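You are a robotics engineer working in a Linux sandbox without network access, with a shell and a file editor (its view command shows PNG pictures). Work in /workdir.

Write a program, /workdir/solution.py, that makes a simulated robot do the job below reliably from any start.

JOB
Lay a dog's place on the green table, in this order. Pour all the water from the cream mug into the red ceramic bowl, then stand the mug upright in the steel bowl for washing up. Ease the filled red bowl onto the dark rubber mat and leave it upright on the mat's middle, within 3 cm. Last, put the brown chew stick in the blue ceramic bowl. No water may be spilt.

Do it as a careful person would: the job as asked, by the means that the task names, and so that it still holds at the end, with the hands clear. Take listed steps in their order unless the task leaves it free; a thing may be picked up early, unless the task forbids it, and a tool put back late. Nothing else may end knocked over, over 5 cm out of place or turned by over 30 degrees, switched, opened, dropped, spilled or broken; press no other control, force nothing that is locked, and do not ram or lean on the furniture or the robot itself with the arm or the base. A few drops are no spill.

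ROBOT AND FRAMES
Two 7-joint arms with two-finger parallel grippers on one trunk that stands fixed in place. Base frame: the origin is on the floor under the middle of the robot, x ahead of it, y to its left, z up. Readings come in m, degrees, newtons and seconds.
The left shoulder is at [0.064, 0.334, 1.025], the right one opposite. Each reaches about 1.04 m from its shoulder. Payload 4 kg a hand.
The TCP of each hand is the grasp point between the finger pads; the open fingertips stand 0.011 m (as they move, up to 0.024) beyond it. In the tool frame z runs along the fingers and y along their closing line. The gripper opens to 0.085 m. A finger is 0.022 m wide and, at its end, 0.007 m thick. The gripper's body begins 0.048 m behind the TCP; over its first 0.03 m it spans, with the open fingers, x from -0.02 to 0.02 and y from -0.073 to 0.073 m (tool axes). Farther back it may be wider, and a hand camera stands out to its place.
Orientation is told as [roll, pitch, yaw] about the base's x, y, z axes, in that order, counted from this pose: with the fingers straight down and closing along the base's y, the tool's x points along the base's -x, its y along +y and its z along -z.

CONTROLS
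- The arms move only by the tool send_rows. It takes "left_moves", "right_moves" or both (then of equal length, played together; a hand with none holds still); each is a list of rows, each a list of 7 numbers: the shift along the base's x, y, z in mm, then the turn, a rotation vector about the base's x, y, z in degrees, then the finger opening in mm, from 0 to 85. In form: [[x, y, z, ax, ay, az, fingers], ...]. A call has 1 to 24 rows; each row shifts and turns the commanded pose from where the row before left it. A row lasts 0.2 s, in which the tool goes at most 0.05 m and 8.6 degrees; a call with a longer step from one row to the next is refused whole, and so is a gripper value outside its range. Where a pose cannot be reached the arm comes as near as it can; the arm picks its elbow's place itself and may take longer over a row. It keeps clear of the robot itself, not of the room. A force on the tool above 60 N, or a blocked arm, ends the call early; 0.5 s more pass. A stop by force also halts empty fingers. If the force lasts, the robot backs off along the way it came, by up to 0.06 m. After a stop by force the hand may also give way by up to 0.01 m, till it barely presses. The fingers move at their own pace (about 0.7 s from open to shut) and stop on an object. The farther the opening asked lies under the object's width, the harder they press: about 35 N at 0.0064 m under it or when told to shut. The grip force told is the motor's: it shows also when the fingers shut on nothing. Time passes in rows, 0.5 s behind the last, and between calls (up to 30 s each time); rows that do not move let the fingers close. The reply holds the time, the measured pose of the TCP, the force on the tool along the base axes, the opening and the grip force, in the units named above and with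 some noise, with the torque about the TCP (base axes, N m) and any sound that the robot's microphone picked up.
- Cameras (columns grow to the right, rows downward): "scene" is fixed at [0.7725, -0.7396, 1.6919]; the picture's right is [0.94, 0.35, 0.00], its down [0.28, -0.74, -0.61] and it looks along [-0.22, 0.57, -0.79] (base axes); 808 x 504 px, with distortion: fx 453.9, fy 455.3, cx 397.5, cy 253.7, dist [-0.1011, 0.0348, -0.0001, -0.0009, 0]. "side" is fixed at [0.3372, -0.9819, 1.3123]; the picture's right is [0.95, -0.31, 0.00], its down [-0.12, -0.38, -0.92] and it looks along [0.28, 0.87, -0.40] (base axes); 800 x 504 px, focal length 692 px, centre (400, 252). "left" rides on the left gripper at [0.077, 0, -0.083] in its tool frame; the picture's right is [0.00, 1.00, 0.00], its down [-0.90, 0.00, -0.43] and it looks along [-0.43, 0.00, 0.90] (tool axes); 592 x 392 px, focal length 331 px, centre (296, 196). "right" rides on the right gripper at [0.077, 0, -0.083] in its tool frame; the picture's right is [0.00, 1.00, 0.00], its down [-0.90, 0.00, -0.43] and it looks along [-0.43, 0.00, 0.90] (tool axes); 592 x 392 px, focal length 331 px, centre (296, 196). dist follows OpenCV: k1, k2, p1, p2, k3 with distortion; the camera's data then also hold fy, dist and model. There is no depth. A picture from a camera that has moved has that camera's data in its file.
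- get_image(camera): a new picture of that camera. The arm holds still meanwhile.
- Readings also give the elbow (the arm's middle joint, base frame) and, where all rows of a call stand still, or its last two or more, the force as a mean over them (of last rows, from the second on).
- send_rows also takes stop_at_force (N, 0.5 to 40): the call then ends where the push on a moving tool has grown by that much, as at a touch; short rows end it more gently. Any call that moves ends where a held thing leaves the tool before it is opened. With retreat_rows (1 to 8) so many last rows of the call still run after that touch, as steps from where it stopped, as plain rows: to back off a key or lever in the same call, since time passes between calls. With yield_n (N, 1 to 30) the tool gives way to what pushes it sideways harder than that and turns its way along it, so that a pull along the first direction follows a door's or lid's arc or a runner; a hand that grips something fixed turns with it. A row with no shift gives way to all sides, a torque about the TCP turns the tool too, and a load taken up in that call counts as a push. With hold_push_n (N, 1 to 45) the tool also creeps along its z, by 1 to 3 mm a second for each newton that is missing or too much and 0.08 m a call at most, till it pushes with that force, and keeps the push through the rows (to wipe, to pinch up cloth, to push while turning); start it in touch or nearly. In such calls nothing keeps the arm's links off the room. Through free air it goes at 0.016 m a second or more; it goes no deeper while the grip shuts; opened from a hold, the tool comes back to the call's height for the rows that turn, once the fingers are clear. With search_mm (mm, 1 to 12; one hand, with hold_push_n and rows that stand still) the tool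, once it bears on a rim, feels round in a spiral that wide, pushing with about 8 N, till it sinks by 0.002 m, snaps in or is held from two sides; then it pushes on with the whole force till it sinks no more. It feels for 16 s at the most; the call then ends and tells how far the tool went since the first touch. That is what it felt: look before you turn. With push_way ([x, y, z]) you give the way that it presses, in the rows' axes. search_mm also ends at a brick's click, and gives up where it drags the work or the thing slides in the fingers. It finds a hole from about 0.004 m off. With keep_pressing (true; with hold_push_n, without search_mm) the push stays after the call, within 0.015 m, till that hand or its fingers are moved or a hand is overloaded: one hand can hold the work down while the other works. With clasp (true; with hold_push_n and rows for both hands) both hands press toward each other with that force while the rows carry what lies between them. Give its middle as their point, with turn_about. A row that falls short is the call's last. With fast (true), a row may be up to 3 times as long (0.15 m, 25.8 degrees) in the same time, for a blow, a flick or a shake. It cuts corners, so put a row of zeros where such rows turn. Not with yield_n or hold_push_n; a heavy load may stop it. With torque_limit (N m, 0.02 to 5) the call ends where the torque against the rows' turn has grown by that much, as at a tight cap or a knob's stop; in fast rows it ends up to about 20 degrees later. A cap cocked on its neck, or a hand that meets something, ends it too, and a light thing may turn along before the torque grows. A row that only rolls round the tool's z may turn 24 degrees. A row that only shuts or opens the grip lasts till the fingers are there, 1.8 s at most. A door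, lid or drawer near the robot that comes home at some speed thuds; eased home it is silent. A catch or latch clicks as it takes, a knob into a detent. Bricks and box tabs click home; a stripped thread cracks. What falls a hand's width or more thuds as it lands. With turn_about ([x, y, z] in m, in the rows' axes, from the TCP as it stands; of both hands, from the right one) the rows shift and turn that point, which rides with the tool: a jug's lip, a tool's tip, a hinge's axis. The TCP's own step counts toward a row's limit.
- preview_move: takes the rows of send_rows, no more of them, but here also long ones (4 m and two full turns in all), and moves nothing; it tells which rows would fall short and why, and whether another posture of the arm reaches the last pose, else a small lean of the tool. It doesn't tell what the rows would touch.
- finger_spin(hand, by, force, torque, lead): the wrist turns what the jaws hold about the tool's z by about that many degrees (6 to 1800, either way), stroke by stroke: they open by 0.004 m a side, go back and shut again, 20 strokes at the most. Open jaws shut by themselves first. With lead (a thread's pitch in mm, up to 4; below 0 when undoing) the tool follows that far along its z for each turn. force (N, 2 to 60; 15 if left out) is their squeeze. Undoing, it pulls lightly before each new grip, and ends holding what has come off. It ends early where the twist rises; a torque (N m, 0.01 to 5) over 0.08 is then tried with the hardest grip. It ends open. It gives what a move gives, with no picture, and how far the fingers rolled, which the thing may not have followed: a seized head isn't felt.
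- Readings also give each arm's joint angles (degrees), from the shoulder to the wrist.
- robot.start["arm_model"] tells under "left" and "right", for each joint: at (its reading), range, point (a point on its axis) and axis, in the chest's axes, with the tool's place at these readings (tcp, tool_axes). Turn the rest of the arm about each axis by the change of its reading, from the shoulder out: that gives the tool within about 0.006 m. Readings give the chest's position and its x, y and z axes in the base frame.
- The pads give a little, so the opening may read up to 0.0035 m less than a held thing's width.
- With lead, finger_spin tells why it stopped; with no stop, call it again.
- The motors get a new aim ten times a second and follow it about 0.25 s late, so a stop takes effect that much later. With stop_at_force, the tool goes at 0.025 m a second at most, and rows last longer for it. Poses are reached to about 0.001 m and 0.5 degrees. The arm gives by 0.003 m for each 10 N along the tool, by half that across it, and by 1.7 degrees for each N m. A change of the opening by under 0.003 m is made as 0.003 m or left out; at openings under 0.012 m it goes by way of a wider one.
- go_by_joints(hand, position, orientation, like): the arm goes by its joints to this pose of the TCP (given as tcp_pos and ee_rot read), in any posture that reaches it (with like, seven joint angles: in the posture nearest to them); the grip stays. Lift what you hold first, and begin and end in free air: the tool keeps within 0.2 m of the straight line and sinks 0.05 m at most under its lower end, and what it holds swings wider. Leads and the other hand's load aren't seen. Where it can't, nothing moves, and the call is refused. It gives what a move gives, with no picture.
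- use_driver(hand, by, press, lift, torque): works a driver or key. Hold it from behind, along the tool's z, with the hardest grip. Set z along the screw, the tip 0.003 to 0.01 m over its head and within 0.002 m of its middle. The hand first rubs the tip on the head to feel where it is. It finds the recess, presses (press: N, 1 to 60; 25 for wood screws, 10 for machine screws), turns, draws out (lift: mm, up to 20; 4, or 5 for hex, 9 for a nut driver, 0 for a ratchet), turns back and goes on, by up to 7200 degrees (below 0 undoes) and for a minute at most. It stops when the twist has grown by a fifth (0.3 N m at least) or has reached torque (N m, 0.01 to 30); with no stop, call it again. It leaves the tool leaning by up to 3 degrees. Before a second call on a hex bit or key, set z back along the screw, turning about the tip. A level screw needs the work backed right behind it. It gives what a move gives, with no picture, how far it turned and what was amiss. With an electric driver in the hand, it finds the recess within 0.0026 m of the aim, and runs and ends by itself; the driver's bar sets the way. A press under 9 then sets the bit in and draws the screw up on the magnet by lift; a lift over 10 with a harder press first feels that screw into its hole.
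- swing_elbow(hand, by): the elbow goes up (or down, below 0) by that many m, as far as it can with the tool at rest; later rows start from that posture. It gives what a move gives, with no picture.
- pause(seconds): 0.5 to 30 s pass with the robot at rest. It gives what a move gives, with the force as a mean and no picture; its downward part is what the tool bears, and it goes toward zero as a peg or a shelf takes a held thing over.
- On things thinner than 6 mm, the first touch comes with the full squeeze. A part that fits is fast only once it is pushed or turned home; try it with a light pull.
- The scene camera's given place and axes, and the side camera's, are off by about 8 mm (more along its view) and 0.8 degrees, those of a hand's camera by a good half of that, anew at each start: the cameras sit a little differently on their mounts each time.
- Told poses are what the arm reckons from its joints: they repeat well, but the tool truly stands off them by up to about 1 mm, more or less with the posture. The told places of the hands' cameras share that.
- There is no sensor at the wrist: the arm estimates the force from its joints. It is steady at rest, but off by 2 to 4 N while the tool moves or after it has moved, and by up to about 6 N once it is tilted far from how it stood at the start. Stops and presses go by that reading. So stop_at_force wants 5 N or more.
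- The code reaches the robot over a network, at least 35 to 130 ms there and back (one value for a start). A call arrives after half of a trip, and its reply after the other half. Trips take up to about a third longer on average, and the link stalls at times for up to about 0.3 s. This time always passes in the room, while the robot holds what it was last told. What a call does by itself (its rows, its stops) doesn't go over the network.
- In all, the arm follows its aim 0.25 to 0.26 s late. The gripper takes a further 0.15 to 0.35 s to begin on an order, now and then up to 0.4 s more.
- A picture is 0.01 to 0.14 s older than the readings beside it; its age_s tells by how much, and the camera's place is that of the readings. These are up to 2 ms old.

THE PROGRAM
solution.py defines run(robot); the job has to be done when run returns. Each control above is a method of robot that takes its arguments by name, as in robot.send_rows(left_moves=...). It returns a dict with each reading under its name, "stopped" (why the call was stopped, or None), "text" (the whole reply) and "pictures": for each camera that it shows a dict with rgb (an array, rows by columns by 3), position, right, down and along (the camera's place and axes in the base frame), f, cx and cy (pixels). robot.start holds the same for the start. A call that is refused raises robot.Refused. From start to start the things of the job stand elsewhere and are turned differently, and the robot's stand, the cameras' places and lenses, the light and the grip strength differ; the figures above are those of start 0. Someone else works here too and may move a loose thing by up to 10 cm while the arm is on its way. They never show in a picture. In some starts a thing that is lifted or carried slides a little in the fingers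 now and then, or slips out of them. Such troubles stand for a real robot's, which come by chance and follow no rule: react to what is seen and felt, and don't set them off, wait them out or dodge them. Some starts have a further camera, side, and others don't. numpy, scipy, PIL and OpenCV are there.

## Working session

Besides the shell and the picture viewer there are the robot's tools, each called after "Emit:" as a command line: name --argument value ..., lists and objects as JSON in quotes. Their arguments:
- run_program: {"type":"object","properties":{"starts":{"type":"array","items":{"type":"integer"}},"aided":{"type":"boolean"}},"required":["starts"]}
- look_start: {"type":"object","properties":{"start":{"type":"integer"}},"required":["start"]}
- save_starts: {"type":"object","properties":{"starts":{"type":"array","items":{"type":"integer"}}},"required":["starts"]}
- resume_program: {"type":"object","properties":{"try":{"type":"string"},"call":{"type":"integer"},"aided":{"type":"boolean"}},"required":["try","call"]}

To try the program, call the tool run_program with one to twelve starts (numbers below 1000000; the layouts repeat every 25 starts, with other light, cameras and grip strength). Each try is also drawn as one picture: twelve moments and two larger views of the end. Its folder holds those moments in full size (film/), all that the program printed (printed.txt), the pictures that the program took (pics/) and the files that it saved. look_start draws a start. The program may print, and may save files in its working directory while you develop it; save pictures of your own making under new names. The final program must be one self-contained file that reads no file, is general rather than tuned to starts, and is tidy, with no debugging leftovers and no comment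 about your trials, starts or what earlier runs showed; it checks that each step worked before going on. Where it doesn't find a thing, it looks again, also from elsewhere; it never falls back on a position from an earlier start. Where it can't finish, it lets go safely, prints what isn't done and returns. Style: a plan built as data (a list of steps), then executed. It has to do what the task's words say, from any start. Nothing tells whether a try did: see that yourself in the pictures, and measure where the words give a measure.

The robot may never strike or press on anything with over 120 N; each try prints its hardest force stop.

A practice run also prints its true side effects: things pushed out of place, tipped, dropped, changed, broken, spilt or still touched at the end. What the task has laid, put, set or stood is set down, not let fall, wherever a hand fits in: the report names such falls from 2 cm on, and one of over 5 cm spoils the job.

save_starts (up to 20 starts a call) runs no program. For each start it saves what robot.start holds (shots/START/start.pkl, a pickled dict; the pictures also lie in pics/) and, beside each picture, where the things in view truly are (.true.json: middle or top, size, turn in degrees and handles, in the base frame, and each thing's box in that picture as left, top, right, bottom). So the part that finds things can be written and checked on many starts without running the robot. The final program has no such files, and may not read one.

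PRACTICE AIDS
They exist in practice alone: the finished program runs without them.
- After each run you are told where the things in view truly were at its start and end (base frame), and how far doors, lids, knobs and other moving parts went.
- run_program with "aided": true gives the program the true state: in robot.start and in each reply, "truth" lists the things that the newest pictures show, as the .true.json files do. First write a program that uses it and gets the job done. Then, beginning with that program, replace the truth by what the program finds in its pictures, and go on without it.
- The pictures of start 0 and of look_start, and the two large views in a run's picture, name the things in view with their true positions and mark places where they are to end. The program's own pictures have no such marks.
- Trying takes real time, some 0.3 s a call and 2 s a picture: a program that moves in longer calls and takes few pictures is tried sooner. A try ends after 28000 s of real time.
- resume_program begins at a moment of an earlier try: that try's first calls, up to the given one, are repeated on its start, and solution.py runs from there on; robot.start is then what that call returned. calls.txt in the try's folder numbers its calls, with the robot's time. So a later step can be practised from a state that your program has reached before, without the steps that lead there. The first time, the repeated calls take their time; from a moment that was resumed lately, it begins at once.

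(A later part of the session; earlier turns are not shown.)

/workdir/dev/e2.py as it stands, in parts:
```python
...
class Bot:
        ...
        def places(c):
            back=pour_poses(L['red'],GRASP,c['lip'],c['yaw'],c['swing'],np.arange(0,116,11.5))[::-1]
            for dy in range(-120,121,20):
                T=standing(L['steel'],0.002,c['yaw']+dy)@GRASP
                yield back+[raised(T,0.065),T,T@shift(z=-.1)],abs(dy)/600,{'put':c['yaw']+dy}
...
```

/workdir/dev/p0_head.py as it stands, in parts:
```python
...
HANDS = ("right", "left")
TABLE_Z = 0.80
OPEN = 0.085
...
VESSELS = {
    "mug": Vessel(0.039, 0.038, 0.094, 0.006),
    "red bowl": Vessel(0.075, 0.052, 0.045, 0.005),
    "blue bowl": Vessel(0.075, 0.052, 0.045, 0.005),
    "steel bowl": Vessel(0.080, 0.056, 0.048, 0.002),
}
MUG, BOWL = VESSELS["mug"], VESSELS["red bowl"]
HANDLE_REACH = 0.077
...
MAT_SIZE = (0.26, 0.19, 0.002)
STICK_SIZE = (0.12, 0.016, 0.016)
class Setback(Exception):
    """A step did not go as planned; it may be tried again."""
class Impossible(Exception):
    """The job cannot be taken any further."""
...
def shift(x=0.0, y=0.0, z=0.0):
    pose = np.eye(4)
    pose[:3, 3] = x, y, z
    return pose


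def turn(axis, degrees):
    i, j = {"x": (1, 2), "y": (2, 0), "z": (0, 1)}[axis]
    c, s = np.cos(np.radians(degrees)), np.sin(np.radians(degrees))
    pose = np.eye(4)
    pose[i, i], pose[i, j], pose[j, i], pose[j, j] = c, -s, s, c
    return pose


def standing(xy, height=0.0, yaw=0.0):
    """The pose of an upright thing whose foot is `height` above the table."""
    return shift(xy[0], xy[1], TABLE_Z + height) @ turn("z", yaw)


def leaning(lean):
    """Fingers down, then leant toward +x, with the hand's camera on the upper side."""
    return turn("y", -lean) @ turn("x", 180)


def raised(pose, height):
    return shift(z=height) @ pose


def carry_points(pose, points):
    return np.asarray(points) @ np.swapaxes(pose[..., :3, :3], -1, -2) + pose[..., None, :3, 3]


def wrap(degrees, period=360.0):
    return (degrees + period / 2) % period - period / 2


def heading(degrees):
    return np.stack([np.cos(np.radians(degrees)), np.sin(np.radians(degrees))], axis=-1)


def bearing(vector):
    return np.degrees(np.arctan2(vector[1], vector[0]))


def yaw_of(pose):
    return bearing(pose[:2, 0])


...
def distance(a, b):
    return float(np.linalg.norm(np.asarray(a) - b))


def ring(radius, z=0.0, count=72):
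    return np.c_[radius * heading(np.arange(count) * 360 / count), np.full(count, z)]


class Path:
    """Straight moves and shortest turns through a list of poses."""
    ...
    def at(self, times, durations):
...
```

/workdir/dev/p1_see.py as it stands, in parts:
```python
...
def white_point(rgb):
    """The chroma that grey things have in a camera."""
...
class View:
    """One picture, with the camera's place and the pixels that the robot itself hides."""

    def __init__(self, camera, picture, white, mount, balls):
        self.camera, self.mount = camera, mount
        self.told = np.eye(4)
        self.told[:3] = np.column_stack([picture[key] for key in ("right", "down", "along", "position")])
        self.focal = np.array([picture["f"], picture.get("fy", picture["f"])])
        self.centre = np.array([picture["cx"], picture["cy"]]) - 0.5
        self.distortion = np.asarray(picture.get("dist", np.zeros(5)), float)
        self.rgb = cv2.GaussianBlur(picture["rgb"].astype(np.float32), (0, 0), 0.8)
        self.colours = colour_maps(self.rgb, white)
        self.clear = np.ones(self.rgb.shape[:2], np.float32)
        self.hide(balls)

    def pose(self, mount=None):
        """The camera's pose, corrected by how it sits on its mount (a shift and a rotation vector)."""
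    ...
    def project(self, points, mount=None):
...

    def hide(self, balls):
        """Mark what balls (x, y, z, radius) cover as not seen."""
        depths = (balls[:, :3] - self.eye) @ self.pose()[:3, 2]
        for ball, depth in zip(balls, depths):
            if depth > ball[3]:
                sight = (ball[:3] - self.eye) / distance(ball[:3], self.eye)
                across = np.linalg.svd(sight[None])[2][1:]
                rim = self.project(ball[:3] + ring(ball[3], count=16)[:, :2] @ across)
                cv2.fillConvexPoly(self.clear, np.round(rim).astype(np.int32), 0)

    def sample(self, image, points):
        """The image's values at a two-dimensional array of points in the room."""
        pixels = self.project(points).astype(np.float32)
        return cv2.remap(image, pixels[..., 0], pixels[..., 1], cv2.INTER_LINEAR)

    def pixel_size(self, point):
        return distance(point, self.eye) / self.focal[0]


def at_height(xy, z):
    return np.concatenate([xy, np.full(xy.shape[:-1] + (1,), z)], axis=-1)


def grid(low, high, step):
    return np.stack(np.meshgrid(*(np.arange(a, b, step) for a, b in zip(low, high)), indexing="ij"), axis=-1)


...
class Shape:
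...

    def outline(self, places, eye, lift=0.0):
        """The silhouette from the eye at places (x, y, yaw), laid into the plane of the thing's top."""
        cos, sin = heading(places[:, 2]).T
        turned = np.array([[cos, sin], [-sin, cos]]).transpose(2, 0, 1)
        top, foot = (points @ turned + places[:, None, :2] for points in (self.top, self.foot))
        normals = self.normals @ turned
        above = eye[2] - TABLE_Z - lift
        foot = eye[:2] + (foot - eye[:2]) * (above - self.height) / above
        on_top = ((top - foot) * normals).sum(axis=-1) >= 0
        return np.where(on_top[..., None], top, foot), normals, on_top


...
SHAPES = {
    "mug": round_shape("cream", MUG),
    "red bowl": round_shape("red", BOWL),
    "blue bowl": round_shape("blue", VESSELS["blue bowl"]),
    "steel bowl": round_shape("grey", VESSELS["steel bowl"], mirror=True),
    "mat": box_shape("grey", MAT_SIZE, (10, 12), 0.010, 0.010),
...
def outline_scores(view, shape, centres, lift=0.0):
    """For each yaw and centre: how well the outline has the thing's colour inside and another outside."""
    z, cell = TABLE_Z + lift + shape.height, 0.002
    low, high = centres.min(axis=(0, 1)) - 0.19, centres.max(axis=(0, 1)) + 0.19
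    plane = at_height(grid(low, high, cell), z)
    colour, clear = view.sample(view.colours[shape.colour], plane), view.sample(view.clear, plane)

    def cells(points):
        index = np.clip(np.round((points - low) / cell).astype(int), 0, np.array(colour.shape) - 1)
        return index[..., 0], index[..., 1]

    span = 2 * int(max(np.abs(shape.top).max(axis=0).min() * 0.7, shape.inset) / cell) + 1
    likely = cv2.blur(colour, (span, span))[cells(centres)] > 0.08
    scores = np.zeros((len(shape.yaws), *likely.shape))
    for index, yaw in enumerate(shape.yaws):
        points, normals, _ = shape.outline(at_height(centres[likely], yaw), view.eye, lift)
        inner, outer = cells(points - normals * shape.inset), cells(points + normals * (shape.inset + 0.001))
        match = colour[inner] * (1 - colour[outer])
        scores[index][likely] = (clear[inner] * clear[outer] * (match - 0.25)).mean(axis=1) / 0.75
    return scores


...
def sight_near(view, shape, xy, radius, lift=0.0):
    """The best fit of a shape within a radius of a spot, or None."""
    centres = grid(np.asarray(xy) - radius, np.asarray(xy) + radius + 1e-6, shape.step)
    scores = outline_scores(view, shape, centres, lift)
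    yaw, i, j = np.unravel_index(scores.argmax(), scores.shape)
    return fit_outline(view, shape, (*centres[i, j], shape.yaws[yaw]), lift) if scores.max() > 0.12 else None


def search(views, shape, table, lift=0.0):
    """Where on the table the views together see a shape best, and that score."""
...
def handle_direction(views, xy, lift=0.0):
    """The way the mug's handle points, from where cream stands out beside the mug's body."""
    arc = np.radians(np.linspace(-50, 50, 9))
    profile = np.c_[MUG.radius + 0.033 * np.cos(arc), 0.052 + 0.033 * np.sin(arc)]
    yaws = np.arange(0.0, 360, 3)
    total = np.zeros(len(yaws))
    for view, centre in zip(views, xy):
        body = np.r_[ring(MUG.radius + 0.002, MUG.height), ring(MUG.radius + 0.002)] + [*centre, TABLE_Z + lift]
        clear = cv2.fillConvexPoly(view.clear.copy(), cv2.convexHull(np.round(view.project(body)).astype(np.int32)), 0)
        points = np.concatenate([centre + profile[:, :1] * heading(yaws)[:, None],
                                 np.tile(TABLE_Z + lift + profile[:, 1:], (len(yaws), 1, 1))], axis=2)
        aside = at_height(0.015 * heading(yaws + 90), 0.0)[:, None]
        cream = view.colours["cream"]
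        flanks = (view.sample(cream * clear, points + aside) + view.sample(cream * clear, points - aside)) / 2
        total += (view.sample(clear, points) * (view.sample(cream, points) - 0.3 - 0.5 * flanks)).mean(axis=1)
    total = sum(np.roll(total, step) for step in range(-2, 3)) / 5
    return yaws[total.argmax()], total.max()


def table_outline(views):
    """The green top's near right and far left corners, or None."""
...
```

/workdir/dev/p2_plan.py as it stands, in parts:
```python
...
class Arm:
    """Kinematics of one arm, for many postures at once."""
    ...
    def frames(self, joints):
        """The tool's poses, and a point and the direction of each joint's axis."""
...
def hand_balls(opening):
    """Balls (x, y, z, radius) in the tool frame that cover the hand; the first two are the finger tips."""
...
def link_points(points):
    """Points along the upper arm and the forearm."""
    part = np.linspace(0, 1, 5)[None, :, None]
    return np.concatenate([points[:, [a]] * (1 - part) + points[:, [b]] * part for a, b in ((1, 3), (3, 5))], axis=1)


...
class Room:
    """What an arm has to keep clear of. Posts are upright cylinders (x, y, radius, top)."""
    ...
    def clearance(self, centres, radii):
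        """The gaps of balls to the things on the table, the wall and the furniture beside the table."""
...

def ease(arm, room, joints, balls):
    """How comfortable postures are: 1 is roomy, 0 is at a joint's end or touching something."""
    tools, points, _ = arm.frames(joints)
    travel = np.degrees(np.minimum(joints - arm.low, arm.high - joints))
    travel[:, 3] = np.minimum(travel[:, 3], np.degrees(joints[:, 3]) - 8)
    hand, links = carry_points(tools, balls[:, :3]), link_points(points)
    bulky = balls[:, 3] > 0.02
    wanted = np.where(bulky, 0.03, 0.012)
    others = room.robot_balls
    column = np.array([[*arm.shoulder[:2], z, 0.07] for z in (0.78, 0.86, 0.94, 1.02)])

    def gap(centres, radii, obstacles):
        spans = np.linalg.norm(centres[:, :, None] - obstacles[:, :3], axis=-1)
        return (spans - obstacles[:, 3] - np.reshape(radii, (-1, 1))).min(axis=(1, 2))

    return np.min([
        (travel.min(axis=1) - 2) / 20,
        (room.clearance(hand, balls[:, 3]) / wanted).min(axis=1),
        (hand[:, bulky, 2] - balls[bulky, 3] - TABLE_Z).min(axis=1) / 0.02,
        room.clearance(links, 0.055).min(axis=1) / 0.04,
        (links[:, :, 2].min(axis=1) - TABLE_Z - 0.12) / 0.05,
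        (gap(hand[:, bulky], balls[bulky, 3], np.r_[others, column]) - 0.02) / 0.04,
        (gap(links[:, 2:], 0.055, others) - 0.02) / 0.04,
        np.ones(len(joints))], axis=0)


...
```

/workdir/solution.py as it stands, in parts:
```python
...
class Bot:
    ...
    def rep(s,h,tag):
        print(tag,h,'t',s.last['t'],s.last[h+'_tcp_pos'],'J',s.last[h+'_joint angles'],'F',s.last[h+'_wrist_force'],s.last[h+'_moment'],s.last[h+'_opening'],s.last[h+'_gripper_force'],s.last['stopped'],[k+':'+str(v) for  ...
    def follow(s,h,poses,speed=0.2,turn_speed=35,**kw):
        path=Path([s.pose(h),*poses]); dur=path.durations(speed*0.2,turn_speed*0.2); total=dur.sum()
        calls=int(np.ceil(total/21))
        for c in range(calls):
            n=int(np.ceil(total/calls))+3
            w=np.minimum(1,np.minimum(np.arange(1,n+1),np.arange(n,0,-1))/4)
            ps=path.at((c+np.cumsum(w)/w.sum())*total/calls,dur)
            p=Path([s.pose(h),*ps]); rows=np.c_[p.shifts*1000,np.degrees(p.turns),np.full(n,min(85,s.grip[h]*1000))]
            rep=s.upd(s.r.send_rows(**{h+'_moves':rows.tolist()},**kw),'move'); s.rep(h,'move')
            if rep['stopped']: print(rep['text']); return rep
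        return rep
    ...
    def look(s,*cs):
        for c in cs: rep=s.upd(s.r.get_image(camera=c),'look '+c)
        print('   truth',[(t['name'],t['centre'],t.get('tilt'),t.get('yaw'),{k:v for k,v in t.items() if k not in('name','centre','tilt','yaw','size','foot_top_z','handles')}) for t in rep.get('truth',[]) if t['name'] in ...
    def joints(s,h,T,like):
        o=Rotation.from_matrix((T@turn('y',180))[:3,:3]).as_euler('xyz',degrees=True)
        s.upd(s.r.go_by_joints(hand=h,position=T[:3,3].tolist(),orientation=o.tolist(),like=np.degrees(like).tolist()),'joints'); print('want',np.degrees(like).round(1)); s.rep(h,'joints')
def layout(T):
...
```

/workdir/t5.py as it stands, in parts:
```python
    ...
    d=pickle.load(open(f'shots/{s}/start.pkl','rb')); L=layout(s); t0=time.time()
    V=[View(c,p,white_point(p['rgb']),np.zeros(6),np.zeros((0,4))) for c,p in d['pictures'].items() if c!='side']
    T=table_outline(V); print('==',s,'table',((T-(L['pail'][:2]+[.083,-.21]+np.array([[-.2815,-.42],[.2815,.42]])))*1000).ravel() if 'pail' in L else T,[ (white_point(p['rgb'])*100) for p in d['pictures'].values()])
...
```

```bash
cd /workdir; df -h . | tail -1; python3 - <<'E'
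import re
s=open('dev/p1_see.py').read()
s=s.replace('''    def __init__(self, camera, picture, white, mount, balls):''','''    def __init__(self, camera, picture, white, mount):''')
s=s.replace('''        self.hide(balls)

''','''
''')
old=s[s.index('    def hide(self, balls):'):s.index('    def sample(self')]
s=s.replace(old,'''    def without(self, points):
        """The clear pixels, less what the hull of the points covers."""
        hull = cv2.convexHull(np.round(self.project(points)).astype(np.int32))
        return cv2.fillConvexPoly(self.clear.copy(), hull, 0)

    def hide(self, balls):
        """Mark what balls (x, y, z, radius) cover as not seen."""
        eye, along = self.eye, self.pose()[:3, 2]
        for *centre, radius in balls:
            if (centre - eye) @ along > radius:
                across = np.linalg.svd((centre - eye)[None])[2][1:]
                self.clear = self.without(centre + ring(radius, count=16)[:, :2] @ across)

''')
s=s.replace("span = 2 * int(max(np.abs(shape.top).max(axis=0).min() * 0.7, shape.inset) / cell) + 1","span = 2 * int(np.abs(shape.top).max(axis=0).min() / cell) + 1")
s=s.replace('''        body = np.r_[ring(MUG.radius + 0.002, MUG.height), ring(MUG.radius + 0.002)] + [*centre, TABLE_Z + lift]
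        clear = cv2.fillConvexPoly(view.clear.copy(), cv2.convexHull(np.round(view.project(body)).astype(np.int32)), 0)
''','''        clear = view.without(carry_points(standing(centre, lift), SHAPES["mug"].hull(0.002)))
''')
s=s.replace('''    def outline(self, places''','''    def hull(self, margin):
        """Points around the thing, in its own frame."""
        return np.r_[at_height(self.top + margin * self.normals, self.height),
                     at_height(self.foot + margin * self.normals, 0.0)]

    def outline(self, places''')
s=s.rstrip('\n')+'''


def other_things(views, table, places):
    """Posts (x, y, radius, top) round whatever else stands on the table."""
    cell = 0.005
    centres = grid(table[0] + 0.02, table[1] - 0.02, cell)
    plane = at_height(centres, TABLE_Z)
    covered, bare = np.zeros(centres.shape[:2], bool), np.zeros(centres.shape[:2], bool)
    for view in views:
        clear = np.min([view.clear] + [view.without(carry_points(standing(place, 0, place[2]), SHAPES[name].hull(0.008)))
                                       for name, place in places.items()], axis=0)
        seen = view.sample(clear, plane) > 0.9
        green = cv2.blur(view.sample(view.colours["green"], plane), (3, 3)) > 0.5
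        covered, bare = covered | (seen & ~green), bare | (seen & green)
    mask, posts = np.pad(covered & ~bare, 1).astype(np.uint8), []
    while (depth := cv2.distanceTransform(mask, cv2.DIST_L2, 5)).max() * cell > 0.025:
        i, j = np.unravel_index(depth.argmax(), depth.shape)
        radius = depth[i, j] * cell + 0.02
        posts.append((*centres[i - 1, j - 1], radius, TABLE_Z + 0.18))
        cv2.circle(mask, (int(j), int(i)), int(radius / cell), 0, -1)
    return posts


class Eyes:
    """Keeps track of where the things are, and learns from them how each camera sits on its mount."""

    def __init__(self, start):
        self.whites = {camera: white_point(picture["rgb"]) for camera, picture in start["pictures"].items()}
        self.mounts = {camera: np.zeros(6) for camera in self.whites}
        self.fixed_cameras = [camera for camera in self.whites if camera not in HANDS]
        self.places, self.stays, self.past_stays = {}, {}, []
        self.table, self.posts = None, []

    def view(self, camera, picture):
        return View(camera, picture, self.whites[camera], self.mounts[camera])

    def forget(self, name):
        """End the run of sightings of a thing that has left its place."""
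        if len(self.stays.get(name, ())) > 1:
            self.past_stays.append(self.stays[name])
        self.stays[name] = []

    def calibrate(self):
        """Fit the cameras' mounts and the things' places to all sightings together."""
        names = [name for name, stay in self.stays.items() if stay]
        stays = [self.stays[name] for name in names] + self.past_stays
        cameras = list(self.mounts)
        doubt = np.array([[0.004] * 3 + [0.008] * 3 if camera in HANDS else [0.010] * 3 + [0.014] * 3
                          for camera in cameras])
        by_view = {}
        for index, stay in enumerate(stays):
            for seen in stay:
                scale = seen.view.pixel_size(np.r_[seen.place[:2], seen.z]) / np.hypot(seen.spread, 0.0004)
                by_view.setdefault(seen.view, []).append((index, seen.z, *seen.pixel, scale))
        by_view = {view: np.array(rows) for view, rows in by_view.items()}

        def split(values):
            return values[:doubt.size].reshape(-1, 6), values[doubt.size:].reshape(-1, 2)

        def misses(values):
            mounts, spots = split(values)
            parts = [(mounts / doubt).ravel()]
            for view, rows in by_view.items():
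                pixels = view.project(np.c_[spots[rows[:, 0].astype(int)], rows[:, 1]], mounts[cameras.index(view.camera)])
                parts.append(np.arcsinh((pixels - rows[:, 2:4]) * rows[:, 4:]).ravel())
            return np.concatenate(parts)

        guess = np.r_[np.ravel(list(self.mounts.values())),
                      np.ravel([np.median([seen.place[:2] for seen in stay], axis=0) for stay in stays])]
        mounts, spots = split(least_squares(misses, guess, x_scale=0.005, max_nfev=40).x)
        for camera, mount in zip(cameras, mounts):
            self.mounts[camera][:] = mount
        for name, spot in zip(names, spots):
            self.places[name][:2] = spot

    def note(self, name, sightings, lift=0.0):
        """Take in new sightings of a thing."""
        surest = min(sightings, key=lambda seen: seen.spread)
        if name not in self.places or distance(surest.place[:2], self.places[name][:2]) > 0.003 + 3 * surest.spread:
            self.forget(name)
            self.places[name] = surest.place.copy()
        if name == "mug":
            yaw, plain = handle_direction([seen.view for seen in sightings], [seen.place[:2] for seen in sightings], lift)
            self.places[name][2] = yaw if plain > 0.15 else self.places[name][2]
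        elif surest.share > 0.6:
            self.places[name][2] += wrap(surest.place[2] - self.places[name][2], 180)
        self.stays[name] += sightings

    def survey(self, views, lifts, earlier=()):
        """Search the whole table for the things named in lifts; return those that were not found."""
        missing = []
        for name, lift in lifts.items():
            xy, score = search(views, SHAPES[name], self.table, lift)
            sightings = [seen for view in views if (seen := sight_near(view, SHAPES[name], xy, 0.03, lift))]
            if score < 0.7 or not sightings:
                missing.append(name)
                continue
            sightings += [seen for view in earlier if (seen := sight_near(view, SHAPES[name], xy, 0.03, lift))]
            self.note(name, sightings, lift)
        if self.places:
            self.calibrate()
        return missing

    def follow(self, name, views, lift=0.0):
        """Find a thing again near its place; return how far it has moved, or None if no view shows it."""
        shape, before = SHAPES[name], self.places[name].copy()
        for radius, share in ((0.012, 0.25), (0.13, 0.45)):
            sightings = [seen for view in views
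                         if (seen := sight_near(view, shape, before[:2], radius, lift)) and seen.share >= share]
            if sightings:
                self.note(name, sightings, lift)
                self.calibrate()
                return distance(self.places[name][:2], before[:2])
        rim = carry_points(standing(before, lift, before[2]), at_height(shape.top, shape.height))
        if any(view.sample(view.clear, rim[None]).mean() > 0.6 for view in views if view.camera in HANDS):
            raise Setback(f"the {name} is no longer where it was")
        return None

'''
open('dev/p1_see.py','w').write(s)

s=open('dev/p2_plan.py').read()
s=s[:s.index('def ease(arm')]+'''def ease(arm, room, joints, balls, load=None):
    """How comfortable postures are: 1 is roomy, 0 is at a joint's end or touching something.

    load holds, for each posture, balls round the held thing in the tool frame.
    """
    tools, points, _ = arm.frames(joints)
    travel = np.degrees(np.minimum(joints - arm.low, arm.high - joints))
    travel[:, 3] = np.minimum(travel[:, 3], np.degrees(joints[:, 3]) - 8)
    hand, links = carry_points(tools, balls[:, :3]), link_points(points)
    bulky = balls[:, 3] > 0.02
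    column = np.array([[*arm.shoulder[:2], z, 0.07] for z in (0.78, 0.86, 0.94, 1.02)])

    def gap(centres, radii, obstacles):
        spans = np.linalg.norm(centres[:, :, None] - obstacles[:, :3], axis=-1)
        return (spans - obstacles[:, 3] - np.reshape(radii, (-1, 1))).min(axis=(1, 2))

    measures = [
        np.ones(len(joints)),
        (travel.min(axis=1) - 2) / 15,
        (room.clearance(hand, balls[:, 3]) / np.where(bulky, 0.025, 0.010)).min(axis=1),
        (hand[:, bulky, 2] - balls[bulky, 3] - TABLE_Z).min(axis=1) / 0.02,
        room.clearance(links, 0.055).min(axis=1) / 0.04,
        (links[:, :, 2].min(axis=1) - TABLE_Z - 0.12) / 0.05,
        (gap(hand[:, bulky], balls[bulky, 3], np.r_[room.robot_balls, column]) - 0.02) / 0.04,
        (gap(links[:, 2:], 0.055, room.robot_balls) - 0.02) / 0.04]
    if load is not None:
        measures.append(room.clearance(carry_points(tools, load[..., :3]), load[..., 3]).min(axis=1) / 0.012)
    return np.min(measures, axis=0)


@dataclass
class Course:
    """A rehearsed motion so far: where it ends, its tightest spot, its cost and the choices made.

    grasp is the tool's pose in the frame of the thing that is taken.
    """
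    arm: Arm
    joints: np.ndarray
    pose: np.ndarray
    grasp: np.ndarray
    ease: float = 1.0
    cost: float = 0.0
    choices: dict = field(default_factory=dict)

    @property
    def thing(self):
        return self.pose @ np.linalg.inv(self.grasp)

    def __getitem__(self, name):
        return self.choices[name]


def best(courses, keep):
    """The best few courses, with two postures at most for the same motion."""
    kept, seen = [], {}
    for course in sorted(courses, key=lambda c: c.cost - c.ease):
        key = (course.arm.hand, course.pose.round(3).tobytes(), course.grasp.round(3).tobytes())
        seen[key] = seen.get(key, 0) + 1
        if seen[key] <= 2:
            kept.append(course)
    return kept[:keep]


def extend(courses, room, balls, options, load=None):
    """Rehearse each (tool poses, cost, choices) of options(course) after each course; keep the feasible ones."""
    trials = [(course, Path([course.pose, *poses]).steps(), cost, choices)
              for course in courses for poses, cost, choices in options(course)]
    if not trials:
        return []
    arm = courses[0].arm
    joints = np.array([trial[0].joints for trial in trials])
    comfort = np.array([trial[0].ease for trial in trials])
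    lengths = np.array([len(trial[1]) for trial in trials])
    if load is not None:
        centres = carry_points(np.linalg.inv([trial[0].grasp for trial in trials]), load[:, :3])
        load = np.concatenate([centres, np.broadcast_to(load[:, 3:], (len(trials), len(load), 1))], axis=2)
    for index in range(lengths.max()):
        live = np.flatnonzero((comfort > 0) & (lengths > index))
        if not len(live):
            break
        goals = np.array([trials[i][1][index] for i in live])
        moved = joints[live]
        for _ in range(3):
            moved, miss = arm.step(moved, goals)
        smooth = (32 - np.degrees(np.abs(moved - joints[live]).max(axis=1))) / 14
        roomy = ease(arm, room, moved, balls, None if load is None else load[live])
        comfort[live] = np.min([comfort[live], smooth, roomy, np.where(miss < 0.003, 1, -1)], axis=0)
        joints[live] = moved
    return [replace(course, joints=q, pose=steps[-1], ease=c, cost=course.cost + cost, choices={**course.choices, **choices})
            for (course, steps, cost, choices), q, c in zip(trials, joints, comfort) if c > 0]

'''
open('dev/p2_plan.py','w').write(s)
E
cat > dev/p3_job.py <<'E'

# ---------------------------------------------------------------- the robot

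class Rig:
    """The robot's controls, in terms of poses."""

    def __init__(self, robot):
        self.robot, self.state = robot, dict(robot.start)
        self.arms = {hand: Arm(robot.start, hand) for hand in HANDS}
        self.asked = dict.fromkeys(HANDS, OPEN)

    def call(self, control, **arguments):
        try:
            reply = getattr(self.robot, control)(**arguments)
        except self.robot.Refused as refusal:
            raise Setback(f"{control} was refused: {refusal}") from refusal
        self.state.update(reply)
        return reply

    def pose(self, hand):
        pose = shift(*self.state[f"{hand}_tcp_pos"])
        pose[:3, :3] = Rotation.from_euler("xyz", self.state[f"{hand}_ee_rot"], degrees=True).as_matrix()
        return pose @ turn("y", 180)

    def joints(self, hand):
        return np.radians(self.state[f"{hand}_joint angles"])

    def width(self, hand):
        return self.state[f"{hand}_opening"]

    def balls(self, hand):
        """Balls round the arm and its hand, as they stand."""
        _, points, _ = self.arms[hand].frames(self.joints(hand)[None])
        balls = hand_balls(self.width(hand))
        links = np.r_[link_points(points)[0], [[*points[0, 0, :2], z] for z in (0.8, 0.9)]]
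        return np.r_[np.c_[carry_points(self.pose(hand), balls[:, :3]), balls[:, 3]], at_height(links, 0.06)]

    def send(self, hand, rows, **options):
        rows = at_height(rows, self.asked[hand] * 1000)
        return self.call("send_rows", **{f"{hand}_moves": rows.tolist()}, **options)["stopped"]

    def move(self, hand, poses, speed=0.2, turn_speed=35.0, touch=None):
        """Go through the poses, starting and stopping softly. With touch (N), tell whether a touch ended it."""
        path = Path([self.pose(hand), *poses])
        durations = path.durations(speed * 0.2, turn_speed * 0.2)
        calls = int(np.ceil(durations.sum() / 21))
        share = durations.sum() / calls
        count = int(np.ceil(share)) + 3
        pace = np.minimum(4, np.minimum(np.arange(1, count + 1), np.arange(count, 0, -1)))
        for call in range(calls):
            goals = path.at((call + np.cumsum(pace) / pace.sum()) * share, durations)
            rows = Path([self.pose(hand), *goals])
            stopped = self.send(hand, np.c_[rows.shifts * 1000, np.degrees(rows.turns)],
                                stop_at_force=touch) if touch else self.send(hand, np.c_[rows.shifts * 1000, np.degrees(rows.turns)])
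            if stopped and touch:
                return True
            if stopped:
                raise Setback(stopped)
            if Path([self.pose(hand), goals[-1]]).durations(0.008, 3.0)[0] > 1:
                raise Setback(f"the {hand} hand fell short of its goal")
        return False

    def grip(self, hand, opening):
        self.asked[hand] = opening
        self.send(hand, np.zeros((1, 6)))

    def repose(self, hand, pose, joints):
        """Go by the joints to a pose in free air, in the given posture."""
        if np.abs(joints - self.joints(hand)).max() < 0.05:
            return
        angles = Rotation.from_matrix((pose @ turn("y", 180))[:3, :3]).as_euler("xyz", degrees=True)
        reply = self.call("go_by_joints", hand=hand, position=pose[:3, 3].tolist(), orientation=angles.tolist(),
                          like=np.degrees(joints).tolist())
        if reply["stopped"]:
            raise Setback(reply["stopped"])


# ---------------------------------------------------------------- handling things

@dataclass(frozen=True)
class Handling:
    """How a thing is taken: the opening before the grip, the widths of a good grip, its balls and its pace."""
    opening: float
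    widths: tuple
    balls: np.ndarray
    speed: float
    turn_speed: float


HANDLING = {
    "mug": Handling(OPEN, (0.072, 0.083),
                    at_height(np.r_[ring(0.034, 0.005, 12), ring(0.034, 0.089, 12)], 0.005), 0.09, 22.0),
    "red bowl": Handling(0.030, (0.002, 0.012),
                         at_height(np.r_[ring(0.070, 0.040, 24), ring(0.047, 0.005, 16)], 0.005), 0.05, 12.0),
    "stick": Handling(0.032, (0.009, 0.024),
                      np.array([(x, 0, 0.008, 0.008) for x in np.linspace(-0.052, 0.052, 7)]), 0.12, 30.0),
}
STANDOFF = 0.10
OVER_BOWLS = 0.065
GUARD_FORCE = 8.0


@dataclass
class Hold:
    """A thing in a hand: the tool's pose in the thing's frame, and the pose it was taken from."""
    name: str
    hand: str
    grasp: np.ndarray
    origin: np.ndarray


class Job:
    """What is known of the robot and the table, and the motions that all steps share."""

    def __init__(self, robot):
        self.rig, self.eyes = Rig(robot), Eyes(robot.start)
        self.hold = None
        self.lifts = dict.fromkeys(SHAPES, 0.0)
        self.first_views = [self.view(camera, picture) for camera, picture in robot.start["pictures"].items()]
        self.poured = False

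    # Looking

    def view(self, camera, picture):
        view = self.eyes.view(camera, picture)
        for hand in HANDS:
            view.hide(self.rig.balls(hand))
        return view

    def look(self, camera, past_load=True):
        view = self.view(camera, self.rig.call("get_image", camera=camera)["pictures"][camera])
        if self.hold and past_load:
            view.clear = view.without(carry_points(self.held_pose(), SHAPES[self.hold.name].hull(0.004)))
        return view

    def follow(self, name, cameras):
        """Look for a thing with one camera after another; return how far it has moved, or None if none sees it."""
        for camera in cameras:
            moved = self.eyes.follow(name, [self.look(camera)], self.lifts[name])
            if moved is not None:
                return moved
        return None

    def find(self, name, hand):
        moved = self.follow(name, [hand, *self.eyes.fixed_cameras])
        if moved is None:
            raise Setback(f"no camera shows the {name}")
        return moved

    def place(self, name):
        place = self.eyes.places[name]
        return standing(place, self.lifts[name], place[2])

    def survey(self, lookouts):
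        """Look down on the table from (hand, x, y) lookouts, counted from its middle; return what is missing."""
        self.clear_hands()
        views = [self.look(camera) for camera in self.eyes.fixed_cameras]
        for hand, ahead, aside in lookouts:
            x, y = self.eyes.table.mean(axis=0) + [ahead, aside]
            self.go_to(hand, shift(x, y, 1.19) @ leaning(25))
            views.append(self.look(hand))
            self.park(hand)
        missing = self.eyes.survey(views, self.lifts, self.first_views)
        self.first_views = []
        if not missing:
            self.eyes.table = table_outline(views)
            self.eyes.posts = other_things(views, self.eyes.table, self.eyes.places)
        return missing

    # Rehearsing

    def room(self, hand, *ignored):
        posts = list(self.eyes.posts)
        for name in set(self.eyes.places) - {*ignored, "mat", self.hold and self.hold.name}:
            top = TABLE_Z + self.lifts[name] + SHAPES[name].height
            if name == "stick":
                parts = [(x, 0.011) for x in np.linspace(-0.052, 0.052, 7)]
            else:
                parts = [(0.0, VESSELS[name].radius)] + [(HANDLE_REACH - 0.012, 0.014)] * (name == "mug")
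            posts += [(*(self.place(name) @ [x, 0, 0, 1])[:2], radius, top) for x, radius in parts]
        mast = [(0.0, 0.0, z, 0.06) for z in np.arange(0.8, 1.8, 0.1)]
        other = HANDS[1 - HANDS.index(hand)]
        return Room(self.eyes.table, np.array(posts), np.r_[mast, self.rig.balls(other)])

    def here(self, hand):
        grasp = self.hold.grasp if self.hold else np.eye(4)
        return [Course(self.rig.arms[hand], self.rig.joints(hand), self.rig.pose(hand), grasp)]

    def ways_up(self, course):
        """Ways from a low pose to the free air, away from the wall, where the arm may change its posture."""
        x, y, z = course.pose[:3, 3]
        back = min(0.0, self.eyes.table[1, 0] - 0.30 - x)
        for height, outward in product((1.09, 1.16), (0.0, 0.08)):
            away = course.pose[:2, 3] - course.arm.shoulder[:2]
            aside = outward * away / np.linalg.norm(away) if back == 0 else (back, 0.0)
            rise = max(height - z, 0.0)
            poses = [raised(course.pose, min(rise, 0.06)), shift(*aside, rise) @ course.pose]
            yield poses, outward / 4, {"way up": poses}

    def ways_to_take(self, hand, name, grasps):
        """Rehearse coming down to each (grasp, cost) of a thing, in each posture that reaches it."""
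        arm, room, balls = self.rig.arms[hand], self.room(hand, name), hand_balls(HANDLING[name].opening)
        grasps = [(grasp, cost) for grasp, cost in grasps
                  if distance((self.place(name) @ grasp @ [0, 0, -0.31, 1])[:3], arm.shoulder) < 0.73]
        grasps = sorted(grasps, key=lambda option: option[1])[:60]
        entries = [self.place(name) @ grasp @ shift(z=-STANDOFF) for grasp, _ in grasps]
        courses = [Course(arm, joints, entry, grasp, cost=cost, choices={"entry": (entry, joints)})
                   for (grasp, cost), entry, postures in zip(grasps, entries, arm.postures(entries) if entries else [])
                   for joints in postures]
        by_entry = {}
        for course in sorted(extend(courses, self.room(hand), hand_balls(OPEN), self.ways_up), key=lambda c: c.ease - c.cost):
            entry, joints = course["entry"]
            by_entry[id(joints)] = replace(course, pose=entry, joints=joints,
                                           choices={**course.choices, "posture": course.joints})
        return extend(list(by_entry.values()), room, balls, lambda c: [([self.place(name) @ c.grasp], 0.0, {})])

    def carry(self, courses, name, options, *ignored):
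        """Rehearse each (poses of the thing, cost, choices) of options(course) with the thing in the hand."""
        if not courses:
            return []
        handling = HANDLING[name]

        def tool_options(course):
            return [([pose @ course.grasp for pose in poses], cost, choices) for poses, cost, choices in options(course)]

        return extend(courses, self.room(courses[0].arm.hand, name, *ignored), hand_balls(np.mean(handling.widths)),
                      tool_options, handling.balls)

    # Moving the empty hands

    def go_to(self, hand, pose):
        arm = self.rig.arms[hand]
        joints = np.radians([[0, 15, 0, 80, 0, 70, 0]])
        for _ in range(30):
            joints, _ = arm.step(joints, pose[None])
        self.rig.repose(hand, pose, joints[0])

    def park(self, hand):
        """Rise into the free air and wait at the hand's own side."""
        x, _, z = self.rig.pose(hand)[:3, 3]
        if z < 1.08 or x > self.eyes.table[1, 0] - 0.28:
            ways = best(extend(self.here(hand), self.room(hand), hand_balls(self.rig.width(hand)), self.ways_up), 1)
            self.rig.move(hand, ways[0]["way up"] if ways else next(self.ways_up(self.here(hand)[0]))[0], 0.15)
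        self.go_to(hand, shift(0.30, 1.55 * self.rig.arms[hand].shoulder[1], 1.22) @ leaning(10))
        if self.rig.asked[hand] != OPEN:
            self.rig.grip(hand, OPEN)

    def clear_hands(self):
        for hand in sorted(HANDS, key=lambda hand: self.rig.pose(hand)[2, 3]):
            self.park(hand)

    # Taking, carrying and setting down

    def take(self, name, grasps, onward):
        """Take a thing with the hand, grasp and posture that suit onward(courses) best."""
        courses = [course for hand in HANDS for course in onward(best(self.ways_to_take(hand, name, grasps), 40))]
        if not courses:
            raise Setback(f"no way was found to take the {name} and bring it where it belongs")
        course = best(courses, 1)[0]
        rig, hand, handling = self.rig, course.arm.hand, HANDLING[name]
        print(f"taking the {name} with the {hand} hand")
        self.park(HANDS[1 - HANDS.index(hand)])
        planned = self.place(name)
        rig.repose(hand, course["way up"][-1], course["posture"])
        rig.move(hand, [course["way up"][0], course["entry"][0]])
        try:
            for standoff in (0.065, 0.04, 0.02, 0.0, None):
                if self.follow(name, [hand]) is None:
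                    raise Setback(f"the {hand} hand does not see the {name}")
                if Path([planned, self.place(name)]).durations(0.012, 10.0)[0] > 1:
                    raise Setback(f"the {name} has been moved")
                if rig.asked[hand] != handling.opening:
                    rig.grip(hand, handling.opening)
                if standoff is not None:
                    goal = self.place(name) @ course.grasp @ shift(z=-standoff)
                    if rig.move(hand, [goal], 0.04, touch=GUARD_FORCE):
                        raise Setback(f"the hand touched something on its way to the {name}")
            rig.grip(hand, 0.0)
            if not handling.widths[0] < rig.width(hand) < handling.widths[1]:
                rig.grip(hand, handling.opening)
                raise Setback(f"the fingers missed the {name}")
        except Setback:
            rig.move(hand, [course["entry"][0]], 0.06)
            raise
        self.hold = Hold(name, hand, np.linalg.inv(self.place(name)) @ rig.pose(hand), self.place(name))
        self.eyes.forget(name)

    def held_pose(self):
        return self.rig.pose(self.hold.hand) @ np.linalg.inv(self.hold.grasp)

    def check_hold(self):
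        hold = self.hold
        self.look(hold.hand, past_load=False)
        if self.rig.width(hold.hand) < HANDLING[hold.name].widths[0]:
            raise Setback(f"the {hold.name} has slipped out of the fingers")

    def bring(self, poses, speed=None, turn_speed=None, touch=None):
        """Move the held thing through the poses; with touch (N), tell whether a touch ended the move."""
        hold, handling = self.hold, HANDLING[self.hold.name]
        touched = self.rig.move(hold.hand, [pose @ hold.grasp for pose in poses], speed or handling.speed,
                                turn_speed or handling.turn_speed, touch)
        self.check_hold()
        return touched

    def lower(self, pose, beyond=0.004):
        """Lower the held thing until it bears on something; return its height over the pose."""
        self.bring([raised(pose, -beyond)], speed=0.015, touch=6.0)
        return self.held_pose()[2, 3] - pose[2, 3]

    def release(self, lift):
        """Let go of the held thing, which now lies `lift` above the table, and draw back from it."""
        hold, pose = self.hold, self.held_pose()
        self.eyes.places[hold.name], self.lifts[hold.name] = np.r_[pose[:2, 3], yaw_of(pose)], lift
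        self.hold = None
        self.rig.grip(hold.hand, HANDLING[hold.name].opening)
        self.rig.move(hold.hand, [self.rig.pose(hold.hand) @ shift(z=-STANDOFF)], 0.06)
        return hold.hand


# ---------------------------------------------------------------- the steps

LOOKOUTS = ((("right", -0.05, -0.20), ("left", -0.05, 0.05)),
            (("right", -0.14, -0.02), ("left", -0.10, -0.16)),
            (("right", -0.05, -0.34), ("left", -0.05, 0.25)))


def survey_table(job):
    if job.eyes.table is None:
        job.eyes.table = table_outline(job.first_views)
    for lookouts in LOOKOUTS:
        missing = job.survey(lookouts)
        if not missing:
            return
    raise Impossible("not found: " + ", ".join(missing))


def mug_grasps():
    """Round the mug's body from aslant above, with the handle ahead of the hand or under it."""
    return [(turn("z", side + off) @ shift(z=0.073) @ leaning(45), abs(off) / 500)
            for side, off in product((0, 180), range(-42, 43, 12))]


LAST_TILT = 112


def pour_poses(bowl, lip, yaw, swing, tilts):
    """Poses of the mug as it tips over its lip, which stays near the bowl's middle.

    lip is counted from the handle. The mug may swing round as it tips, so that the wrist mainly rolls.
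    """
    poses = []
    for tilt in tilts:
        way = yaw + lip + swing * tilt
        height = OVER_BOWLS + max(MUG.height * np.cos(np.radians(tilt)), 0.012)
        poses.append(standing(bowl[:2] - 0.016 * heading(way), height, way) @ turn("y", tilt)
                     @ shift(-MUG.radius, 0, -MUG.height) @ turn("z", -lip))
    return poses


def ways_to_pour(job, courses):
    tilts = np.linspace(0, LAST_TILT, 11)

    def options(course):
        start, facing = course.thing, bearing(course.grasp[:2, 2])
        lifted = standing(start[:2, 3], OVER_BOWLS, yaw_of(start))
        for side, turned, swing in product((-1, 1), range(-140, 141, 20), (0.0, 0.7)):
            pour = (facing + 50 * side, yaw_of(start) + turned, swing * side)
            if abs(wrap(pour[0])) > 55:
                yield [lifted, *pour_poses(job.eyes.places["red bowl"], *pour, tilts)], abs(turned) / 700, {"pour": pour}

    def back(course):
        return [(pour_poses(job.eyes.places["red bowl"], *course["pour"], tilts[::-1]), 0.0, {})]

    return job.carry(best(job.carry(courses, "mug", options), 40), "mug", back)


def mug_goal(job, yaw):
    """The mug in the steel bowl, a little off its middle to leave room for the handle."""
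    return standing(job.eyes.places["steel bowl"][:2] - 0.005 * heading(yaw), 0.004, yaw)


def ways_to_stand(job, courses):
    def over(course):
        start = course.thing
        lifted = standing(start[:2, 3], OVER_BOWLS, yaw_of(start))
        for turned in range(-150, 151, 15):
            goal = mug_goal(job, yaw_of(start) + turned)
            hover = standing(goal[:2, 3], OVER_BOWLS, yaw_of(goal))
            short = shift(*(-0.07 * heading(bearing((goal @ course.grasp)[:2, 2])))) @ hover
            yield [lifted, short, hover], abs(turned) / 900, {"short of bowl": short, "yaw": yaw_of(goal)}

    def down(course):
        goal = mug_goal(job, course["yaw"]) @ course.grasp
        return [([goal, goal @ shift(z=-STANDOFF)], 0.0, {})]

    courses = best(job.carry(courses, "mug", over), 60)
    return courses and extend(courses, job.room(courses[0].arm.hand, "mug", "steel bowl"), hand_balls(OPEN), down)


def choose(courses, purpose):
    if not courses:
        raise Setback(f"no way was found to {purpose} with this grasp")
    return best(courses, 1)[0]


def pour_water(job):
    def onward(courses):
        return ways_to_stand(job, ways_to_pour(job, courses))

    if not job.hold:
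        job.take("mug", mug_grasps(), onward)
    hand = job.hold.hand
    job.find("red bowl", hand)
    pour = choose(onward(job.here(hand)), "pour")["pour"]

    def poses(first, last):
        return pour_poses(job.eyes.places["red bowl"], *pour, np.linspace(first, last, 2 + int(abs(last - first) / 5)))

    start = job.held_pose()
    job.bring([standing(start[:2, 3], OVER_BOWLS, yaw_of(start))], speed=0.05)
    job.bring(poses(0, 0))
    stages = (0, 30, 45, 60, 72, 84, 98, LAST_TILT)
    for first, last in zip(stages, stages[1:]):
        moved = job.follow("red bowl", [hand, *job.eyes.fixed_cameras] if first <= 30 else [hand])
        if moved and moved > 0.01:
            raise Setback("the red bowl has been moved")
        job.bring(poses(first, last), turn_speed=18.0 if first == 0 else 10.0)
    job.rig.call("pause", seconds=2.5)
    job.bring(poses(LAST_TILT, 0), 0.15, 30.0)
    job.poured = True


def stand_mug(job):
    if not job.hold:
        job.take("mug", mug_grasps(), lambda courses: ways_to_stand(job, courses))
    hand = job.hold.hand
    course = choose(ways_to_stand(job, job.here(hand)), "reach the steel bowl")
    start = job.held_pose()
    job.bring([standing(start[:2, 3], OVER_BOWLS, yaw_of(start)), course["short of bowl"]])
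    if job.find("steel bowl", hand) > 0.015:
        raise Setback("the steel bowl has been moved")
    goal = mug_goal(job, course["yaw"])
    job.bring([standing(goal[:2, 3], OVER_BOWLS, course["yaw"])])
    job.follow("steel bowl", job.eyes.fixed_cameras)
    if job.lower(goal) > 0.008:
        raise Setback("the mug met something above the steel bowl's floor")
    job.release(0.004)


def mug_stands_in_bowl(job, hand):
    views = [job.look(hand)]
    seen = [job.eyes.follow(name, views, job.lifts[name]) for name in ("mug", "steel bowl")]
    return None not in seen and distance(job.eyes.places["mug"][:2], job.eyes.places["steel bowl"][:2]) < 0.02


def bowl_grasps():
    """A pinch of the rim, leaning like the bowl's wall."""
    return [(turn("z", way) @ shift(-0.0725, 0, 0.046) @ leaning(PINCH_LEAN) @ turn("z", side), 0.0)
            for way, side in product(range(0, 360, 20), (-90, 90))]


PINCH_LEAN = 16.5
BOWL_LIFT = 0.012


def ways_to_mat(job, courses):
    mat = job.eyes.places["mat"][:2]

    def options(course):
        start, yaw = course.thing[:2, 3], yaw_of(course.thing)
        across = heading(bearing(mat - start) + 90)
        for bend, height, turned in product((0, -0.05, 0.05, -0.1, 0.1), (BOWL_LIFT, OVER_BOWLS), (0, -30, 30)):
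            poses = [standing(start, height, yaw), standing((start + mat) / 2 + bend * across, height, yaw + turned / 2),
                     standing(mat, height, yaw + turned), standing(mat, BOWL_LIFT, yaw + turned)]
            yield poses, 2 * abs(bend) + 12 * (height - BOWL_LIFT) + abs(turned) / 400, {"to mat": poses}

    return job.carry(courses, "red bowl", options)


def ease_bowl(job):
    if not job.hold:
        job.take("red bowl", bowl_grasps(), lambda courses: ways_to_mat(job, courses))
    hand = job.hold.hand
    lifted, *poses = choose(ways_to_mat(job, job.here(hand)), "reach the mat")["to mat"]
    job.bring([lifted], speed=0.015)
    job.bring(poses)
    if job.find("mat", hand) > 0.01:
        raise Setback("the mat has been moved")
    job.lower(standing(poses[-1][:2, 3], MAT_SIZE[2], yaw_of(poses[-1])), beyond=0.002)
    job.release(MAT_SIZE[2])


def stick_grasps():
    """Across the stick, with the finger tips just above the table; a lean along the stick is preferred to a roll."""
    tips = np.array([(x, side * (width / 2 + 0.005), reach) for x, side in product((-0.009, 0.009), (-1, 1))
                     for width, reach in ((HANDLING["stick"].opening, 0.022), (STICK_SIZE[1], 0.0235))])
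    grasps = []
    for way, along, lean, roll in product((0, 180), (0, -0.02), (0, 15, 30, 42, 54), range(-32, 33, 8)):
        grasp = turn("z", way) @ shift(along, 0, STICK_SIZE[2] / 2) @ turn("x", roll) @ leaning(lean)
        back = (0.002 - carry_points(grasp, tips)[:, 2].min()) / -grasp[2, 2]
        grasps.append((grasp @ shift(z=-back), abs(roll) / 40 + lean / 400 + abs(along) * 3))
    return grasps


STICK_REST = 0.022


def ways_to_blue_bowl(job, courses):
    bowl = job.eyes.places["blue bowl"][:2]

    def over(course):
        start, yaw = course.thing[:2, 3], yaw_of(course.thing)
        for turned in range(-120, 121, 15):
            poses = [standing(start, OVER_BOWLS, yaw), standing(bowl, OVER_BOWLS, yaw + turned)]
            yield poses, abs(turned) / 900, {"to bowl": poses}

    def down(course):
        goal = standing(bowl, STICK_REST - 0.008, yaw_of(course.thing)) @ course.grasp
        return [([goal, goal @ shift(z=-STANDOFF)], 0.0, {})]

    courses = best(job.carry(courses, "stick", over), 60)
    return courses and extend(courses, job.room(courses[0].arm.hand, "stick", "blue bowl"),
                              hand_balls(HANDLING["stick"].opening), down)


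def put_stick(job):
    if not job.hold:
        job.take("stick", stick_grasps(), lambda courses: ways_to_blue_bowl(job, courses))
    hand = job.hold.hand
    lifted, hover = choose(ways_to_blue_bowl(job, job.here(hand)), "reach the blue bowl")["to bowl"]
    job.bring([lifted], speed=0.06)
    job.bring([hover])
    if job.find("blue bowl", hand) > 0.012:
        raise Setback("the blue bowl has been moved")
    goal = standing(job.eyes.places["blue bowl"], STICK_REST, yaw_of(hover))
    job.lower(goal, beyond=0.010)
    job.release(STICK_REST)


def run(robot):
    job = Job(robot)
    survey_table(job)
    for step in (pour_water, stand_mug, ease_bowl, put_stick):
        for attempt in range(4):
            try:
                step(job)
                break
            except Setback as setback:
                print("SETBACK", setback)
                if job.hold and job.rig.width(job.hold.hand) < HANDLING[job.hold.name].widths[0]:
                    job.hold = None
                if not job.hold:
                    survey_table(job)
        if not job.hold:
            hand = min(HANDS, key=lambda hand: job.rig.pose(hand)[2, 3])
            job.look(hand)
            if step is stand_mug:
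                print("stands", mug_stands_in_bowl(job, hand))
            job.clear_hands()
    job.look("scene")
E
cat > dev/devwrap.py <<'E'


# ==== development wrapper: logs every call ====
_real_run = run
def run(robot):
    import pickle, time, traceback, builtins
    log = []
    def strip(rep):
        r = dict(rep)
        r['pictures'] = {c: {**{k: v for k, v in p.items() if k != 'rgb'}, 'png': cv2.imencode('.png', p['rgb'])[1]} for c, p in rep.get('pictures', {}).items()}
        return r
    class Proxy:
        Refused = robot.Refused
        start = {k: v for k, v in robot.start.items() if k != 'truth'}
        def __getattr__(s, name):
            def f(**kw):
                try: rep = getattr(robot, name)(**kw)
                except robot.Refused as e:
                    log.append((name, kw, {'refused': str(e)})); raise
                log.append((name, kw, strip(rep)))
                if rep.get('stopped'): print('   [%d] stop: %s' % (len(log) - 1, rep['stopped'][:110]))
                for k, v in rep.items():
                    if 'sound' in k or 'hear' in k: print('   [%d] %s: %s' % (len(log) - 1, k, v))
                return {k: v for k, v in rep.items() if k != 'truth'}
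            return f
    log.append(('start', {}, strip(robot.start)))
    globals()['print'] = lambda *a: builtins.print('[%d]' % (len(log) - 1), *a)
    t0 = time.time()
    try: _real_run(Proxy())
    except Exception: builtins.print(traceback.format_exc()[-1500:])
    finally:
        builtins.print('real %.0f s, cpu %.0f s' % (time.time() - t0, time.process_time()))
        pickle.dump(log, open('log.pkl', 'wb'))
E
cat > build.sh <<'E'
#!/bin/sh
cd /workdir
cat dev/p0_head.py dev/p1_see.py dev/p2_plan.py dev/p3_job.py > clean.py
if [ "$1" = final ]; then cp clean.py solution.py; else cat clean.py dev/devwrap.py > solution.py; fi
python3 -m py_compile solution.py
E
chmod +x build.sh; ./build.sh
```

```text
/dev/vda        252G  1.6G   80G   2% /
```

Emit:
run_program --starts '[1]' --aided true

```text
start 1: the program ran to its end; ended at 120 s after 65 calls; force stops 0; side effects: none; picture: runs/005_start1/film.png
truly, at the start (base frame, m): mug middle [0.406, -0.036, 0.847], turned -85.0 degrees; dog bowl middle [0.589, -0.088, 0.822], turned -56.0 degrees; dog bowl middle [0.705, 0.19, 0.824], turned 180.0 degrees; counter mat middle [0.485, 0.17, 0.801], turned -90.0 degrees; chew stick middle [0.832, -0.172, 0.807], turned 65.0 degrees; dog bowl middle [0.822, -0.014, 0.822], turned 96.0 degrees; coat mask pail handle middle [0.554, 0.365, 0.937], turned to 42.3 degrees (shut -100.0, open 100.0)
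truly, at the end (base frame, m): mug middle [0.718, 0.184, 0.851], turned -30.0 degrees; dog bowl middle [0.589, -0.088, 0.822], turned -56.0 degrees; dog bowl middle [0.705, 0.19, 0.824], turned 180.0 degrees; counter mat middle [0.485, 0.17, 0.801], turned -90.0 degrees; chew stick middle [0.832, -0.172, 0.807], turned 65.0 degrees; dog bowl middle [0.822, -0.014, 0.822], turned 96.0 degrees; coat mask pail handle middle [0.554, 0.365, 0.937], turned to 42.3 degrees (shut -100.0, open 100.0); folding grooming table middle [0.623, 0.19, 0.4], turned 180.0 degrees; coat mask pail middle [0.54, 0.4, 0.856], turned -158.0 degrees; coat balm pail handle middle [0.846, 0.354, 0.904], turned to 100.0 degrees (shut -100.0, open 100.0); coat balm pail middle [0.82, 0.4, 0.865], turned -150.0 degrees; bath front flap middle [0.378, -0.541, 0.801], turned to -0.0 degrees (shut 0.0, open 88.0)
truly, parts that move: coat mask pail handle turns from -100 (shut) to 100 (open) degrees: 42.3 at the start, 42.3 to 42.3 on the way, 42.3 at the end; bath front flap turns from 0 (shut) to 88 (open) degrees: -0 at the start, -0 to -0 on the way, -0 at the end; coat balm pail handle turns from -100 (shut) to 100 (open) degrees: 100 at the start, 100 to 100 on the way, 100 at the end
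[10] taking the mug with the left hand
[60]    [60] stop: stopped in row 14 (left hand): the force on the tool changed by as much as was asked; the commanded pose now l
Traceback (most recent call last):
  File "solution.py", line 1332, in run
    try: _real_run(Proxy())
         ~~~~~~~~~^^^^^^^^^
  File "solution.py", line 1301, in run
    print("stands", mug_stands_in_bowl(job, hand))
                    ~~~~~~~~~~~~~~~~~~^^^^^^^^^^^
  File "solution.py", line 1195, in mug_stands_in_bowl
    seen = [job.eyes.follow(name, views, job.lifts[name]) for name in ("mug", "steel bowl")]
            ~~~~~~~~~~~~~~~^^^^^^^^^^^^^^^^^^^^^^^^^^^^^^
  File "solution.py", line 548, in follow
    raise Setback(f"the {name} is no longer where it was")
<run_path>.Setback: the mug is no longer where it was

real 250 s, cpu 16 s
```

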